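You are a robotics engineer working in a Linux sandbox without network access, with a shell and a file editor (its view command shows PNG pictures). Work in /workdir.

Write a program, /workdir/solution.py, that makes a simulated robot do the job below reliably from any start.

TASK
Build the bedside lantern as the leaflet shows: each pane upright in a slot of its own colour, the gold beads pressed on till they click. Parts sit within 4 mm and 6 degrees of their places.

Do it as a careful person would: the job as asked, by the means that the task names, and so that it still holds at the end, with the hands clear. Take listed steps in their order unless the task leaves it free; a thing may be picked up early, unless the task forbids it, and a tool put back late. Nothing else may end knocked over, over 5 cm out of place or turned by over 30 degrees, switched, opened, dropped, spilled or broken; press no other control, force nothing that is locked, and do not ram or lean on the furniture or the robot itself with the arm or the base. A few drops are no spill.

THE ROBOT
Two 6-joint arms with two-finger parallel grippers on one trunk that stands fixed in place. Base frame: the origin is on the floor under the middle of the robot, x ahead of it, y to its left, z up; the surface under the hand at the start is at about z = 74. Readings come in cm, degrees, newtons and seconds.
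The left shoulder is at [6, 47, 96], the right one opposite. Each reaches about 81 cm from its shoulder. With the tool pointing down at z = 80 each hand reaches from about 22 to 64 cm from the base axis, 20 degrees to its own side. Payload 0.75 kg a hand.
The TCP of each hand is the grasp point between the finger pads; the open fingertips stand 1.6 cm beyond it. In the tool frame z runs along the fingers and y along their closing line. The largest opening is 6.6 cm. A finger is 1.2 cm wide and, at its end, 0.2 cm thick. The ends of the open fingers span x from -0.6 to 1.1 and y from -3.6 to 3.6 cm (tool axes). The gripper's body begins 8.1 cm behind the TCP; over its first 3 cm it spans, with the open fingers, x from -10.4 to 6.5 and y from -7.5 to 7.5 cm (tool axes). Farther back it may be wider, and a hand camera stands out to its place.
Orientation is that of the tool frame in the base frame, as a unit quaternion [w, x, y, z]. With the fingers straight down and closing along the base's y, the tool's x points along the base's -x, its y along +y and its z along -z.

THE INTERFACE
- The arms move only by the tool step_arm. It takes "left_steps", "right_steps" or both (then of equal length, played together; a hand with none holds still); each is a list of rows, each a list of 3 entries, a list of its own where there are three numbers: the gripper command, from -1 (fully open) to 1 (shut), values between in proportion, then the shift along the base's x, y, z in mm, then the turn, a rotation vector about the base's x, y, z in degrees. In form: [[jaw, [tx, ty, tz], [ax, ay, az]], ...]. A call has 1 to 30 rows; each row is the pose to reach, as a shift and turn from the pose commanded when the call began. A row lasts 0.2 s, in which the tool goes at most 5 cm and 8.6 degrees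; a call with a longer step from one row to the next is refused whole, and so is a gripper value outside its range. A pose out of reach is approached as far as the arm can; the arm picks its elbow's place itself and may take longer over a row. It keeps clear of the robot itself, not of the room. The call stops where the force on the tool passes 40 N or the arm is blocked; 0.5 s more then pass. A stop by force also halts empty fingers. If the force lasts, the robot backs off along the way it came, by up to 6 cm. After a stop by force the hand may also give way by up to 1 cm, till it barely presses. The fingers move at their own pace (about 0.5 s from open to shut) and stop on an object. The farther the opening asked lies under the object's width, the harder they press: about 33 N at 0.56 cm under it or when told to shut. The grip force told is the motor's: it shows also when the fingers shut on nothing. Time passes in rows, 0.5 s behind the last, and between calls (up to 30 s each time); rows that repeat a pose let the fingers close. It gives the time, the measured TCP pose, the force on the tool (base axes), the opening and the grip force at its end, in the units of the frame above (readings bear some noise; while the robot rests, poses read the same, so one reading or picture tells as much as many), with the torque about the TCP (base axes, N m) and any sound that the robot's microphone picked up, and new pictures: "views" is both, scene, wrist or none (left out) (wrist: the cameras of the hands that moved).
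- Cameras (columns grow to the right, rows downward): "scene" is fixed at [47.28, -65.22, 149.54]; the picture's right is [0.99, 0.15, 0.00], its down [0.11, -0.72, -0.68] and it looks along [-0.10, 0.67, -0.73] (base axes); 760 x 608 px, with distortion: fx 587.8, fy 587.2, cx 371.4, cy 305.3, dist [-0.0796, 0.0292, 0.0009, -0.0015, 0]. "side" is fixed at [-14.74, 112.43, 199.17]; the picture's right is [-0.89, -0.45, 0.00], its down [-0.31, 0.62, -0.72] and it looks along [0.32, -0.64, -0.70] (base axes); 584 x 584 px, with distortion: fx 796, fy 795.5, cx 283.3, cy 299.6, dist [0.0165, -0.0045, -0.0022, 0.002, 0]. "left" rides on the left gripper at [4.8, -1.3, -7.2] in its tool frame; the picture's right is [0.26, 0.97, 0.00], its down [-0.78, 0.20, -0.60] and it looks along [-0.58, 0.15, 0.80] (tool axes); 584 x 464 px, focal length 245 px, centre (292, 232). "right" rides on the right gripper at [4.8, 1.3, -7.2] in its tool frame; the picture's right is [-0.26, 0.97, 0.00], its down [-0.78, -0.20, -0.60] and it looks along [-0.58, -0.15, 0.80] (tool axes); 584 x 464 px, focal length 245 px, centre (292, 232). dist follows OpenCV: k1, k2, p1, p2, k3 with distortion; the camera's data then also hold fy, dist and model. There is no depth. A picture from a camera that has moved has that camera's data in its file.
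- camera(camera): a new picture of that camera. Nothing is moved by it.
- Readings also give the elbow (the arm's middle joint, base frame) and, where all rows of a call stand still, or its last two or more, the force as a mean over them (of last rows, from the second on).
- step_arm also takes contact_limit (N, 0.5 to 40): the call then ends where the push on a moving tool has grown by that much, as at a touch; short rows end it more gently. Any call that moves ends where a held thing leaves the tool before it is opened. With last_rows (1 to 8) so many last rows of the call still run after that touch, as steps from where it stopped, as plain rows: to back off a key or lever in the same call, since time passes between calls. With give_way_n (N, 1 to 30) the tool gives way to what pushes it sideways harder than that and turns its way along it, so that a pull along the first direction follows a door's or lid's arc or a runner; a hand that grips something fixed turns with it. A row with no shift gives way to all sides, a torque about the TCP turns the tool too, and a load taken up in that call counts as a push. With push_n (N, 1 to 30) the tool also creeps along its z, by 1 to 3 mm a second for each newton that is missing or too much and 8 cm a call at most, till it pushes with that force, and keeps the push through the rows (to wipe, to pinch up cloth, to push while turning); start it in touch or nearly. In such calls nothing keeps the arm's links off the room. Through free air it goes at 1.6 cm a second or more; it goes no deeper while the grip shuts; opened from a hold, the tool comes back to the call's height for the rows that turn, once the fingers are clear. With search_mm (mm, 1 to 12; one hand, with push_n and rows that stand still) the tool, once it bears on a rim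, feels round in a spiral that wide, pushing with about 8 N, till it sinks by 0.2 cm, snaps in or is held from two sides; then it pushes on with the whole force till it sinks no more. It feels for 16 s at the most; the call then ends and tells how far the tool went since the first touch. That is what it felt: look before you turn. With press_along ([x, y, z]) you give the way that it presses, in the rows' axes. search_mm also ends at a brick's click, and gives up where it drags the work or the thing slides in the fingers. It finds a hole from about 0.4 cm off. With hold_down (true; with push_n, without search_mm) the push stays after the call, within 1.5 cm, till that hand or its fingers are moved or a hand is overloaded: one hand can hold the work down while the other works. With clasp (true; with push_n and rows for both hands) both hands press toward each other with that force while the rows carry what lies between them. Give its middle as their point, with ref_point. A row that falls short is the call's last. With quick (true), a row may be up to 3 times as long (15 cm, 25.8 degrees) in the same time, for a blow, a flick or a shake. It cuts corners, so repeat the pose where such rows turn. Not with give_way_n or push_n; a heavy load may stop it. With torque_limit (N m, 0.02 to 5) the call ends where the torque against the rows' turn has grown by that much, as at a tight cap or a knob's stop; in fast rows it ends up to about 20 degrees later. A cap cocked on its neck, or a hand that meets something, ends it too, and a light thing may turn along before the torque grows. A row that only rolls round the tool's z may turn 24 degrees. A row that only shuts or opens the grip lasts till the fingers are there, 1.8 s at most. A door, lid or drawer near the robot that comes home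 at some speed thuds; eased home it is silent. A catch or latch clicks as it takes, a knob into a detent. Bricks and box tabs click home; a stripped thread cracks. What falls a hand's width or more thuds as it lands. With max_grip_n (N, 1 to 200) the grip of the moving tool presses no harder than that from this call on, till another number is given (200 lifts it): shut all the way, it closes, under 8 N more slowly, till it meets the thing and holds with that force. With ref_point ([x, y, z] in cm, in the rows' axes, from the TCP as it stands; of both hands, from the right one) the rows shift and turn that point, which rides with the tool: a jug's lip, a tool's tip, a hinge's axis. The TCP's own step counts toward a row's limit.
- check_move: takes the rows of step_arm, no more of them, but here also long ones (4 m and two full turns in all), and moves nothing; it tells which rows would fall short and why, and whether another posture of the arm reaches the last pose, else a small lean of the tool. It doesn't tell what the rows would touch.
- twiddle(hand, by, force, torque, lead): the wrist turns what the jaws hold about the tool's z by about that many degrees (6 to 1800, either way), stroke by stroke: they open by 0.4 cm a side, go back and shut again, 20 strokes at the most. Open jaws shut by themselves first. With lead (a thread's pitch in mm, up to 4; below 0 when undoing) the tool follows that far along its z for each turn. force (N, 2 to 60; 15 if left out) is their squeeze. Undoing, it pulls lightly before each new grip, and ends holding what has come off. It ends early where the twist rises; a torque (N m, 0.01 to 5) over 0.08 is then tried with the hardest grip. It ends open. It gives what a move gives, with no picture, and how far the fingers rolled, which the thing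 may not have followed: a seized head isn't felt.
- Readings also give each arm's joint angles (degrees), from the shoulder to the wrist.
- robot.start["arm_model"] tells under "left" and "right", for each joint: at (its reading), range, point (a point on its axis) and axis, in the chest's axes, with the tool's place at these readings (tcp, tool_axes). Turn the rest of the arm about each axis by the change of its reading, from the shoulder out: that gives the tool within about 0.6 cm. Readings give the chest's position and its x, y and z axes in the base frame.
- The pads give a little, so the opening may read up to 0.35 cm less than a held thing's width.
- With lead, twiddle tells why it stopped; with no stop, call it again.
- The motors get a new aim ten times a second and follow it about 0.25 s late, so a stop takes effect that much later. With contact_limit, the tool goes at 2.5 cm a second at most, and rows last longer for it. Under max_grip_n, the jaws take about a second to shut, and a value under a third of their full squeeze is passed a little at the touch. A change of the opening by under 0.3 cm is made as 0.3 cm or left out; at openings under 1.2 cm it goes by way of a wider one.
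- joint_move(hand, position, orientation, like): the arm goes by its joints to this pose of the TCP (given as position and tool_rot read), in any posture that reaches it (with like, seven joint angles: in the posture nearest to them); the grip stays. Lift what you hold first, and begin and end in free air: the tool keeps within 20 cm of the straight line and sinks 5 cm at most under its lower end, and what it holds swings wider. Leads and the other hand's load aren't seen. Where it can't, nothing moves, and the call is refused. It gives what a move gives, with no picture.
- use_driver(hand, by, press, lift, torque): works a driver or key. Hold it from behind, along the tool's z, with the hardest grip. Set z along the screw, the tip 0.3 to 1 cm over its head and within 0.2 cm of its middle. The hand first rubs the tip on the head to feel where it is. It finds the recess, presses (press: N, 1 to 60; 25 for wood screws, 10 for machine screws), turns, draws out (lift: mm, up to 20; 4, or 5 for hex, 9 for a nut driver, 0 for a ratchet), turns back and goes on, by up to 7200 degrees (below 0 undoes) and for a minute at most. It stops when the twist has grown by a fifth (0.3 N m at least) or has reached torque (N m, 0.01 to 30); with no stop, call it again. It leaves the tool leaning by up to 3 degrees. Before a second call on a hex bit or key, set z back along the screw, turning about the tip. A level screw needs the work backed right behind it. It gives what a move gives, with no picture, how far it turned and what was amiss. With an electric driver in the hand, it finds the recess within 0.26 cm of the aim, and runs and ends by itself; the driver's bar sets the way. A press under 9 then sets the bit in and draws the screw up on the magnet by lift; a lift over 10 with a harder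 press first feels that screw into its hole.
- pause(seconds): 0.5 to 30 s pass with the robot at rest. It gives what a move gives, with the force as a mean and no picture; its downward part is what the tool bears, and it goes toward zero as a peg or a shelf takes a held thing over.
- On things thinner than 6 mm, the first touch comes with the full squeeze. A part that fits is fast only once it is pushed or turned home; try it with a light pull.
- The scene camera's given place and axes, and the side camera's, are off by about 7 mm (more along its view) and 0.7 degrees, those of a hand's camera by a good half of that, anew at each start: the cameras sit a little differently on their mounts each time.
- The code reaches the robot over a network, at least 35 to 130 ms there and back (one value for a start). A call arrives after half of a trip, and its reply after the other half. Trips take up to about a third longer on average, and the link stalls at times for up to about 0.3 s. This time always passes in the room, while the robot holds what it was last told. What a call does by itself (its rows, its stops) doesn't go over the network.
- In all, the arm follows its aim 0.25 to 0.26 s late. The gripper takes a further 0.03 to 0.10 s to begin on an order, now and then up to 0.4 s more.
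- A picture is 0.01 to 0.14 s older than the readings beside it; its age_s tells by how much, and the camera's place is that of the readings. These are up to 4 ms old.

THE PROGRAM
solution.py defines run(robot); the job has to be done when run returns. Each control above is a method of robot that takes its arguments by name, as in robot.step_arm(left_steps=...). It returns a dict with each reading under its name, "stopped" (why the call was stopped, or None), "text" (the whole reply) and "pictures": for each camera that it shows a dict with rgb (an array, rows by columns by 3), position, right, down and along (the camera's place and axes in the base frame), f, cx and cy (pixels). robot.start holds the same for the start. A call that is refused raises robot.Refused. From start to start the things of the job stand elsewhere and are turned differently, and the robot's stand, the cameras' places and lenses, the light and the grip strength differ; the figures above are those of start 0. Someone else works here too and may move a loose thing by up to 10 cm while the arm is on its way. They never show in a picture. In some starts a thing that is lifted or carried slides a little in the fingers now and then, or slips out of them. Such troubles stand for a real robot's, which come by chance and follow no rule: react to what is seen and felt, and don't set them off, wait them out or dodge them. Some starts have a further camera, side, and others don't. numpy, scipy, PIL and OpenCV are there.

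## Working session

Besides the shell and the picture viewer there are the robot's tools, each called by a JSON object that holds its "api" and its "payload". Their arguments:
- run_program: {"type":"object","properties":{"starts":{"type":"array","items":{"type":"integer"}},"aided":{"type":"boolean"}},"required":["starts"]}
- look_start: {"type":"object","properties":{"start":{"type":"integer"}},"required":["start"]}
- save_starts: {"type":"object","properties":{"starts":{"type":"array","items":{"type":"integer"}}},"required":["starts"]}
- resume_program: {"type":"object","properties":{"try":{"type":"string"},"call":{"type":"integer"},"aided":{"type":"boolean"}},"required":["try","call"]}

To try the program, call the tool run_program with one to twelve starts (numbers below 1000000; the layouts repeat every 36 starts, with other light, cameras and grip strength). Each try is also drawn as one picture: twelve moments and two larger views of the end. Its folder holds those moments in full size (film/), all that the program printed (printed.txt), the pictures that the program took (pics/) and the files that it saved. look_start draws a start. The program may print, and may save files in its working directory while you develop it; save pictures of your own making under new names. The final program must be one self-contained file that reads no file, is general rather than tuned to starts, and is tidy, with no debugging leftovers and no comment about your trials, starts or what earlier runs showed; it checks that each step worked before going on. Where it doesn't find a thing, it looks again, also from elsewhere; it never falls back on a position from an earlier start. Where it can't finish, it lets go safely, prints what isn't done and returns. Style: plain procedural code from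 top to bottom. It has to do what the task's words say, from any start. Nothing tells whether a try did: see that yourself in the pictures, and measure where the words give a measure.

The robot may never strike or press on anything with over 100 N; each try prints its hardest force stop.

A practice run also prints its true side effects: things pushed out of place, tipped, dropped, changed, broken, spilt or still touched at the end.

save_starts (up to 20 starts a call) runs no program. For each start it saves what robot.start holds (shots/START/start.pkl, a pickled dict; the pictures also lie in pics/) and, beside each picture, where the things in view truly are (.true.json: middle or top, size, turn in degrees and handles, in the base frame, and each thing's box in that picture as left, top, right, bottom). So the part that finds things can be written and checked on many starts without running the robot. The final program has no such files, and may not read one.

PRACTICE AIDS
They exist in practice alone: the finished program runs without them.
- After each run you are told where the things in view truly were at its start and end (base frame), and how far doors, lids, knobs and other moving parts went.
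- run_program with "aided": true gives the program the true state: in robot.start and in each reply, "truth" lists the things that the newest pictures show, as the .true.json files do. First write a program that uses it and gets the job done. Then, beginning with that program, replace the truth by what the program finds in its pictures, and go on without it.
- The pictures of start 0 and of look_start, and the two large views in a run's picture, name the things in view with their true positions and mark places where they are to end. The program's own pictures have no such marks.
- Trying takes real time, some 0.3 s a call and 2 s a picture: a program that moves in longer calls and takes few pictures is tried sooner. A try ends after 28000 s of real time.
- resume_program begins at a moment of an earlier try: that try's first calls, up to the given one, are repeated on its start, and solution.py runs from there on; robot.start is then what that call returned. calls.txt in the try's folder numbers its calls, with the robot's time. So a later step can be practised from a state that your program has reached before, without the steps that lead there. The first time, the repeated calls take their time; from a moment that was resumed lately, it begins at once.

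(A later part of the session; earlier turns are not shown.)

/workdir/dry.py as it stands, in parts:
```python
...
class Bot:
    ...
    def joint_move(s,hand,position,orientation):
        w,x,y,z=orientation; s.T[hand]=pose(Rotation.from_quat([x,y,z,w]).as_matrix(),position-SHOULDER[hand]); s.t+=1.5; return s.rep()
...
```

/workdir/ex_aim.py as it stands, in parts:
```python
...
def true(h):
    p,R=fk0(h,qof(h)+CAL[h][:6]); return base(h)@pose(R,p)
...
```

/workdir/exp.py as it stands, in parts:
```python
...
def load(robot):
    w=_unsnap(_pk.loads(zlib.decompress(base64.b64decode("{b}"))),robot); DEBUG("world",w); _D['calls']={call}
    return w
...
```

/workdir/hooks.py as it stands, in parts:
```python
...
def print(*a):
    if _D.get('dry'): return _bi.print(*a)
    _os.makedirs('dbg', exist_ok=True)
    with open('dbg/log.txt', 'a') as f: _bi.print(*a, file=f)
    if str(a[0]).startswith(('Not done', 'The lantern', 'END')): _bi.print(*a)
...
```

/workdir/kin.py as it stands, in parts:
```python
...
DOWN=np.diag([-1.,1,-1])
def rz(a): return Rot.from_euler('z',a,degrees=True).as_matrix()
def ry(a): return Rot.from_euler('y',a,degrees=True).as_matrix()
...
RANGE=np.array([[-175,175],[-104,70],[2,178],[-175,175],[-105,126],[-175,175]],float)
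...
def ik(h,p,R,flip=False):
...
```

```bash
cd /workdir && cat kin.py > probe.py && cat >> probe.py <<'EOF'

def look_pose(h, c, az):
    s = -1 if h == 'left' else 1
    cam = np.array([4.8, 1.3*s, -7.2]); along = np.array([-.58, -.15*s, .8])
    n = np.array([np.cos(np.radians(az)), np.sin(np.radians(az)), 0]); t = np.array([c[0], c[1], 82.4]) + 6.75*n
    best = None
    rng = np.random.default_rng(0)
    for _ in range(2500):
        R = rz(rng.uniform(-180, 180)) @ ry(rng.uniform(0, 45)) @ rz(rng.uniform(-180, 180)) @ DOWN
        p = np.array([c[0], c[1], 0]) + [rng.uniform(-20, 12), rng.uniform(-22, 22), rng.uniform(102, 106)]
        q = ik(h, p, R)
        if q is None or (q < RANGE[:, 0]+3).any() or (q > RANGE[:, 1]-3).any(): continue
        v = t - (p + R@cam); v /= np.linalg.norm(v)
        if v @ (R@along) < .85 or v @ R[:, 2] > .72: continue
        if best is None or -v@n > best[0]: best = (-v@n, p, R)
    return best

def run(robot):
    seen = {}
    def note(r):
        things = r['truth']['things'] if isinstance(r['truth'], dict) else r['truth']
        for t in things: seen[(t['name'], tuple(t['centre']))] = t
    note(robot.camera(camera='scene'))
    c = [t['centre'] for t in seen.values() if t['name'] in ('lantern plinth', 'lantern roof')][0]
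    for h, azs in (('right', (-120, -60, -15)), ('left', (180, 120, 60, 15))):
        home = robot.start[h+'_position'], robot.start[h+'_tool_rot']
        for az in azs:
            b = look_pose(h, c, az)
            if b is None: print('none', h, az); continue
            x = Rot.from_matrix(b[2]).as_quat()
            try: robot.joint_move(hand=h, position=[float(v) for v in b[1]], orientation=[float(v) for v in (x[3], x[0], x[1], x[2])])
            except robot.Refused as e: print('refused', h, az); continue
            note(robot.camera(camera=h))
        try: robot.joint_move(hand=h, position=list(map(float, home[0])), orientation=list(map(float, home[1])))
        except robot.Refused: print('no way home'); break
    for (name, p), t in sorted(seen.items()):
        d = np.array(p[:2]) - c[:2]
        print(name, p, 'r %.2f az %.0f' % (np.hypot(*d), np.degrees(np.arctan2(d[1], d[0]))), 'tilt', t.get('tilt'), 'yaw', t.get('yaw'))
EOF
sed -i "s/for t in things: seen/for t in [t for t in things if 'centre' in t]: seen/" probe.py
python3 -c "
import probe
for h,azs in (('right', (-120, -60, -15)), ('left', (180, 120, 60, 15))):
  for a in azs:
    b=probe.look_pose(h,[56.5,3],a); print(h,a,None if b is None else (round(b[0],2),b[1].round(1)))
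" && cp probe.py solution.py
```

```text
right -120 (np.float64(0.68), array([ 38.3, -18.1, 102. ]))
right -60 (np.float64(0.2), array([ 45.8, -17.5, 102.1]))
right -15 (np.float64(0.05), array([ 62.6, -16.4, 103.2]))
left 180 (np.float64(0.43), array([ 38.3, -11.6, 103.1]))
left 120 (np.float64(0.63), array([ 39. ,  24. , 102.4]))
left 60 (np.float64(0.34), array([ 49.9,  23.3, 103.8]))
left 15 (np.float64(-0.05), array([ 61. ,  19. , 103.4]))
```

```bash
cd /workdir && python3 - <<'EOF'
import json,glob
for n in (34,7):
    for f in glob.glob(f'shots/{n}/**/*scene.true.json',recursive=True):
        for t in json.load(open(f))['things']:
            if 'leaf' in t['name'] or 'plinth' in t['name']: print(n,t)
s=open('probe.py').read()
s=s.replace("for _ in range(2500):","for _ in range(12000):")
s=s.replace("ry(rng.uniform(0, 45))","ry(rng.uniform(0, 60))")
s=s.replace("[rng.uniform(-20, 12), rng.uniform(-22, 22), rng.uniform(102, 106)]\n","[rng.uniform(-22, 13), rng.uniform(-28, 28), rng.uniform(88, 96)]\n        if -s*(p[1]-c[1]) < 19: continue\n")
s=s.replace("< .85 or v @ R[:, 2] > .72","< .85 or v @ R[:, 2] > .78")
s=s.replace("(('right', (-120, -60, -15)), ('left', (180, 120, 60, 15)))","(('right', (180, -120, -60, 0)), ('left', (180, 120, 60, 0)))")
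open('probe.py','w').write(s)
import probe
for h,azs in (('right', (180,-120, -60, 0)), ('left', (180, 120, 60, 0))):
  for a in azs:
    b=probe.look_pose(h,[56.5,3],a); print(h,a,None if b is None else (round(b[0],2),b[1].round(1),b[2][:,2].round(2)))
EOF
cp probe.py solution.py
```

```text
34 {'name': 'lantern plinth', 'centre': [56.5, 3.0, 76.5], 'size': [19.6, 17.0, 3.8], 'yaw': -90.0, 'tilt': 0, 'foot_top_z': [74.6, 78.4], 'box': [419, 258, 523, 348]}
7 {'name': 'lantern plinth', 'centre': [56.5, -2.0, 76.5], 'size': [19.6, 17.0, 3.8], 'yaw': -90.0, 'tilt': 0, 'foot_top_z': [74.6, 78.4], 'box': [368, 261, 476, 339]}
right 180 (np.float64(0.6), array([ 36.1, -17.5,  89.3]), array([ 0.56,  0.31, -0.77]))
right -120 (np.float64(0.94), array([ 46. , -23.2,  90.4]), array([ 0.71,  0.07, -0.7 ]))
right -60 (np.float64(0.84), array([ 62.4, -23.9,  89. ]), array([ 0.51,  0.55, -0.66]))
right 0 (np.float64(0.1), array([ 65.7, -18.7,  88.2]), array([ 0.51,  0.38, -0.77]))
left 180 (np.float64(0.62), array([36. , 22. , 90.8]), array([ 0.68, -0.01, -0.73]))
left 120 (np.float64(0.94), array([47.1, 29.7, 90.4]), array([ 0.72, -0.1 , -0.69]))
left 60 (np.float64(0.91), array([68.2, 28.2, 91.4]), array([ 0.32, -0.66, -0.68]))
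left 0 (np.float64(0.23), array([69.1, 27.2, 93.7]), array([ 0.31, -0.35, -0.88]))
```

{"api": "resume_program", "payload": {"try": "059_start106", "call": 1319, "aided": true}}

```text
start 106: the program ran to its end; ended at 2147 s after 19 calls; force stops 0; side effects: none; picture: runs/060_start106/film.png
truly, at the start (base frame, cm): lantern plinth middle [56.5, 3.0, 76.5], turned -90.0 degrees; electric candle middle [64.5, -11.5, 78.0], turned -90.0 degrees; lantern post middle [43.5, -12.0, 81.7], turned -90.0 degrees; lantern post middle [43.5, -16.4, 81.7], turned -90.0 degrees; lantern post middle [43.5, -20.8, 81.7], turned -90.0 degrees; lantern post middle [43.5, -25.2, 81.7], turned -90.0 degrees; lantern post middle [43.5, -29.6, 81.7], turned -90.0 degrees; lantern post middle [43.5, -34.0, 81.7], turned -90.0 degrees; green pane middle [46.8, 39.0, 80.4], turned -90.0 degrees; blue pane middle [46.8, 30.0, 80.4], turned -90.0 degrees; orange pane middle [46.8, 21.0, 80.4], turned -90.0 degrees; green pane middle [61.8, 30.0, 80.4], turned -90.0 degrees; blue pane middle [61.8, 21.0, 80.4], turned -90.0 degrees; orange pane middle [61.8, 39.0, 80.4], turned -90.0 degrees; lantern roof middle [63.6, -29.5, 77.4], turned -10.0 degrees; gold bead middle [43.3, 7.9, 75.4], turned 45.0 degrees
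truly, at the end (base frame, cm): lantern plinth middle [56.5, 3.0, 76.5], turned -90.0 degrees; electric candle middle [56.5, 3.0, 80.0], turned -59.0 degrees; lantern post middle [63.3, -0.9, 83.7], turned 9.0 degrees; lantern post middle [63.3, 6.9, 83.7], turned -59.0 degrees; lantern post middle [56.6, -4.8, 83.7], turned -14.0 degrees; lantern post middle [56.5, 10.8, 83.7], turned -31.0 degrees; lantern post middle [49.8, -0.9, 83.7], turned -166.0 degrees; lantern post middle [49.8, 6.9, 83.7], turned -148.0 degrees; green pane middle [53.0, 8.8, 82.4], turned 30.0 degrees; blue pane middle [49.8, 3.0, 82.4], turned -90.0 degrees; orange pane middle [53.2, -2.8, 82.4], turned -30.0 degrees; green pane middle [59.9, -2.9, 82.4], turned -150.0 degrees; blue pane middle [63.2, 3.0, 82.4], turned -90.0 degrees; orange pane middle [59.8, 8.9, 82.4], turned -30.0 degrees; lantern roof middle [56.5, 3.1, 91.3], turned 150.0 degrees; gold bead middle [63.3, -0.9, 90.2], turned 143.0 degrees
blue pane (49.8, 3.0, 82.4) r 6.70 az 180 tilt 0 yaw -90.0
blue pane (63.2, 3.0, 82.4) r 6.70 az 0 tilt 0 yaw -90.0
electric candle (56.5, 3.0, 80.0) r 0.00 az 0 tilt 0 yaw -59.0
gold bead (63.3, -0.9, 90.2) r 7.84 az -30 tilt 0 yaw 143.0
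green pane (53.0, 8.8, 82.4) r 6.77 az 121 tilt 0 yaw 30.0
green pane (59.9, -2.9, 82.4) r 6.81 az -60 tilt 0 yaw -150.0
lantern plinth (56.5, 3.0, 76.5) r 0.00 az 0 tilt 0 yaw -90.0
lantern post (49.8, -0.9, 83.7) r 7.75 az -150 tilt 0 yaw -166.0
lantern post (49.8, 6.9, 83.7) r 7.75 az 150 tilt 0 yaw -148.0
lantern post (56.5, 10.8, 83.7) r 7.80 az 90 tilt 0 yaw -31.0
lantern post (56.6, -4.8, 83.7) r 7.80 az -89 tilt 0 yaw -14.0
lantern post (63.3, -0.9, 83.7) r 7.84 az -30 tilt 0 yaw 9.0
lantern post (63.3, 6.9, 83.7) r 7.84 az 30 tilt 0 yaw -59.0
lantern roof (56.5, 3.1, 91.3) r 0.10 az 90 tilt 0 yaw 150.0
orange pane (53.2, -2.8, 82.4) r 6.67 az -120 tilt 0 yaw -30.0
orange pane (59.8, 8.9, 82.4) r 6.76 az 61 tilt 0 yaw -30.0
```

{"api": "resume_program", "payload": {"try": "059_start115", "call": 1033, "aided": true}}

```text
start 115: the program ran to its end; ended at 1586 s after 19 calls; force stops 0; side effects: none; picture: runs/061_start115/film.png
truly, at the start (base frame, cm): lantern plinth middle [56.5, -2.0, 76.5], turned -90.0 degrees; electric candle middle [58.9, -16.9, 78.0], turned 177.0 degrees; lantern post middle [43.5, -17.0, 81.7], turned -90.0 degrees; lantern post middle [43.5, -21.4, 81.7], turned -90.0 degrees; lantern post middle [43.5, -25.8, 81.7], turned -90.0 degrees; lantern post middle [43.5, -30.2, 81.7], turned -90.0 degrees; lantern post middle [43.5, -34.6, 81.7], turned -90.0 degrees; lantern post middle [43.5, -39.0, 81.7], turned -90.0 degrees; green pane middle [46.8, 34.0, 80.4], turned -90.0 degrees; blue pane middle [46.8, 25.0, 80.4], turned -90.0 degrees; orange pane middle [46.8, 16.0, 80.4], turned -90.0 degrees; green pane middle [61.8, 25.0, 80.4], turned -90.0 degrees; blue pane middle [61.8, 16.0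, 80.4], turned -90.0 degrees; orange pane middle [61.8, 34.0, 80.4], turned -90.0 degrees; lantern roof middle [58.8, -34.8, 77.4], turned -113.0 degrees; gold bead middle [37.3, 15.4, 75.4], turned 17.0 degrees
truly, at the end (base frame, cm): lantern plinth middle [56.4, -2.1, 76.5], turned -89.0 degrees; electric candle middle [56.4, -2.1, 80.0], turned -153.0 degrees; lantern post middle [63.2, 1.9, 83.7], turned -73.0 degrees; lantern post middle [63.3, -5.9, 83.7], turned -16.0 degrees; lantern post middle [49.6, 1.8, 83.7], turned 1.0 degrees; lantern post middle [56.5, -9.9, 83.7], turned 0.0 degrees; lantern post middle [49.7, -6.0, 83.7], turned 13.0 degrees; lantern post middle [56.3, 5.8, 83.7], turned 179.0 degrees; green pane middle [53.0, 3.8, 82.4], turned 31.0 degrees; blue pane middle [63.2, -1.9, 82.4], turned 91.0 degrees; orange pane middle [59.7, 3.9, 82.4], turned -29.0 degrees; green pane middle [60.0, -7.8, 82.4], turned -149.0 degrees; blue pane middle [49.7, -2.1, 82.4], turned -89.0 degrees; orange pane middle [53.1, -8.0, 82.4], turned -29.0 degrees; lantern roof middle [56.5, -2.0, 91.3], turned -29.0 degrees; gold bead middle [56.3, 5.8, 90.2], turned 71.0 degrees
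blue pane (49.7, -2.1, 82.4) r 6.70 az 180 tilt 0 yaw -89.0
blue pane (63.2, -1.9, 82.4) r 6.80 az 2 tilt 0 yaw 91.0
electric candle (56.4, -2.1, 80.0) r 0.00 az 0 tilt 0 yaw -153.0
gold bead (56.3, 5.8, 90.2) r 7.90 az 91 tilt 0 yaw 71.0
green pane (53.0, 3.8, 82.4) r 6.81 az 120 tilt 0 yaw 31.0
green pane (60.0, -7.8, 82.4) r 6.74 az -58 tilt 0 yaw -149.0
lantern plinth (56.4, -2.1, 76.5) r 0.00 az 0 tilt 0 yaw -89.0
lantern post (49.6, 1.8, 83.7) r 7.84 az 150 tilt 0 yaw 1.0
lantern post (49.7, -6.0, 83.7) r 7.75 az -150 tilt 0 yaw 13.0
lantern post (56.3, 5.8, 83.7) r 7.90 az 91 tilt 0 yaw 179.0
lantern post (56.5, -9.9, 83.7) r 7.80 az -89 tilt 0 yaw 0.0
lantern post (63.2, 1.9, 83.7) r 7.89 az 30 tilt 0 yaw -73.0
lantern post (63.3, -5.9, 83.7) r 7.88 az -29 tilt 0 yaw -16.0
lantern roof (56.5, -2.0, 91.3) r 0.14 az 45 tilt 0 yaw -29.0
orange pane (53.1, -8.0, 82.4) r 6.76 az -119 tilt 0 yaw -29.0
orange pane (59.7, 3.9, 82.4) r 6.85 az 61 tilt 0 yaw -29.0
```

```bash
cd /workdir && cp old/final_solution.py solution.py && md5sum solution.py && for d in runs/059_start*; do cmp solution.py $d/solution.py || echo DIFF $d; done; python3 -m py_compile solution.py && echo compiles; grep -n -E "^(import|from) " solution.py; grep -n -i -E "truth|DEBUG|pickle|open\(|imread|imwrite|np\.load|np\.save" solution.py; sed -n 1,20p solution.py
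```

```text
1d37465f851c5927d890d553ae89e301  solution.py
compiles
6:import cv2
7:import numpy as np
8:from scipy.spatial import ConvexHull, cKDTree
9:from scipy.spatial.transform import Rotation
2005:def must_be_open(world):
2013:    if occupant(world, TOP) and must_be_open(world):
2087:    is_early = kind == "roof" and must_be_open(world)
"""Builds the bedside lantern: candle, six panes, six posts, roof, six beads.

The program keeps a model of the kit and of its own arms, matches the model's edges to every picture it takes, and
plans each grip and each path in that model. Lengths are in cm, angles in degrees.
"""
import cv2
import numpy as np
from scipy.spatial import ConvexHull, cKDTree
from scipy.spatial.transform import Rotation

cv2.setNumThreads(1)

# ---------------------------------------------------------------- poses (4 x 4 matrices, or stacks of them)

UP = np.array([0.0, 0.0, 1.0])


def unit(v):
    return v / np.maximum(np.linalg.norm(v, axis=-1, keepdims=True), 1e-9)
```

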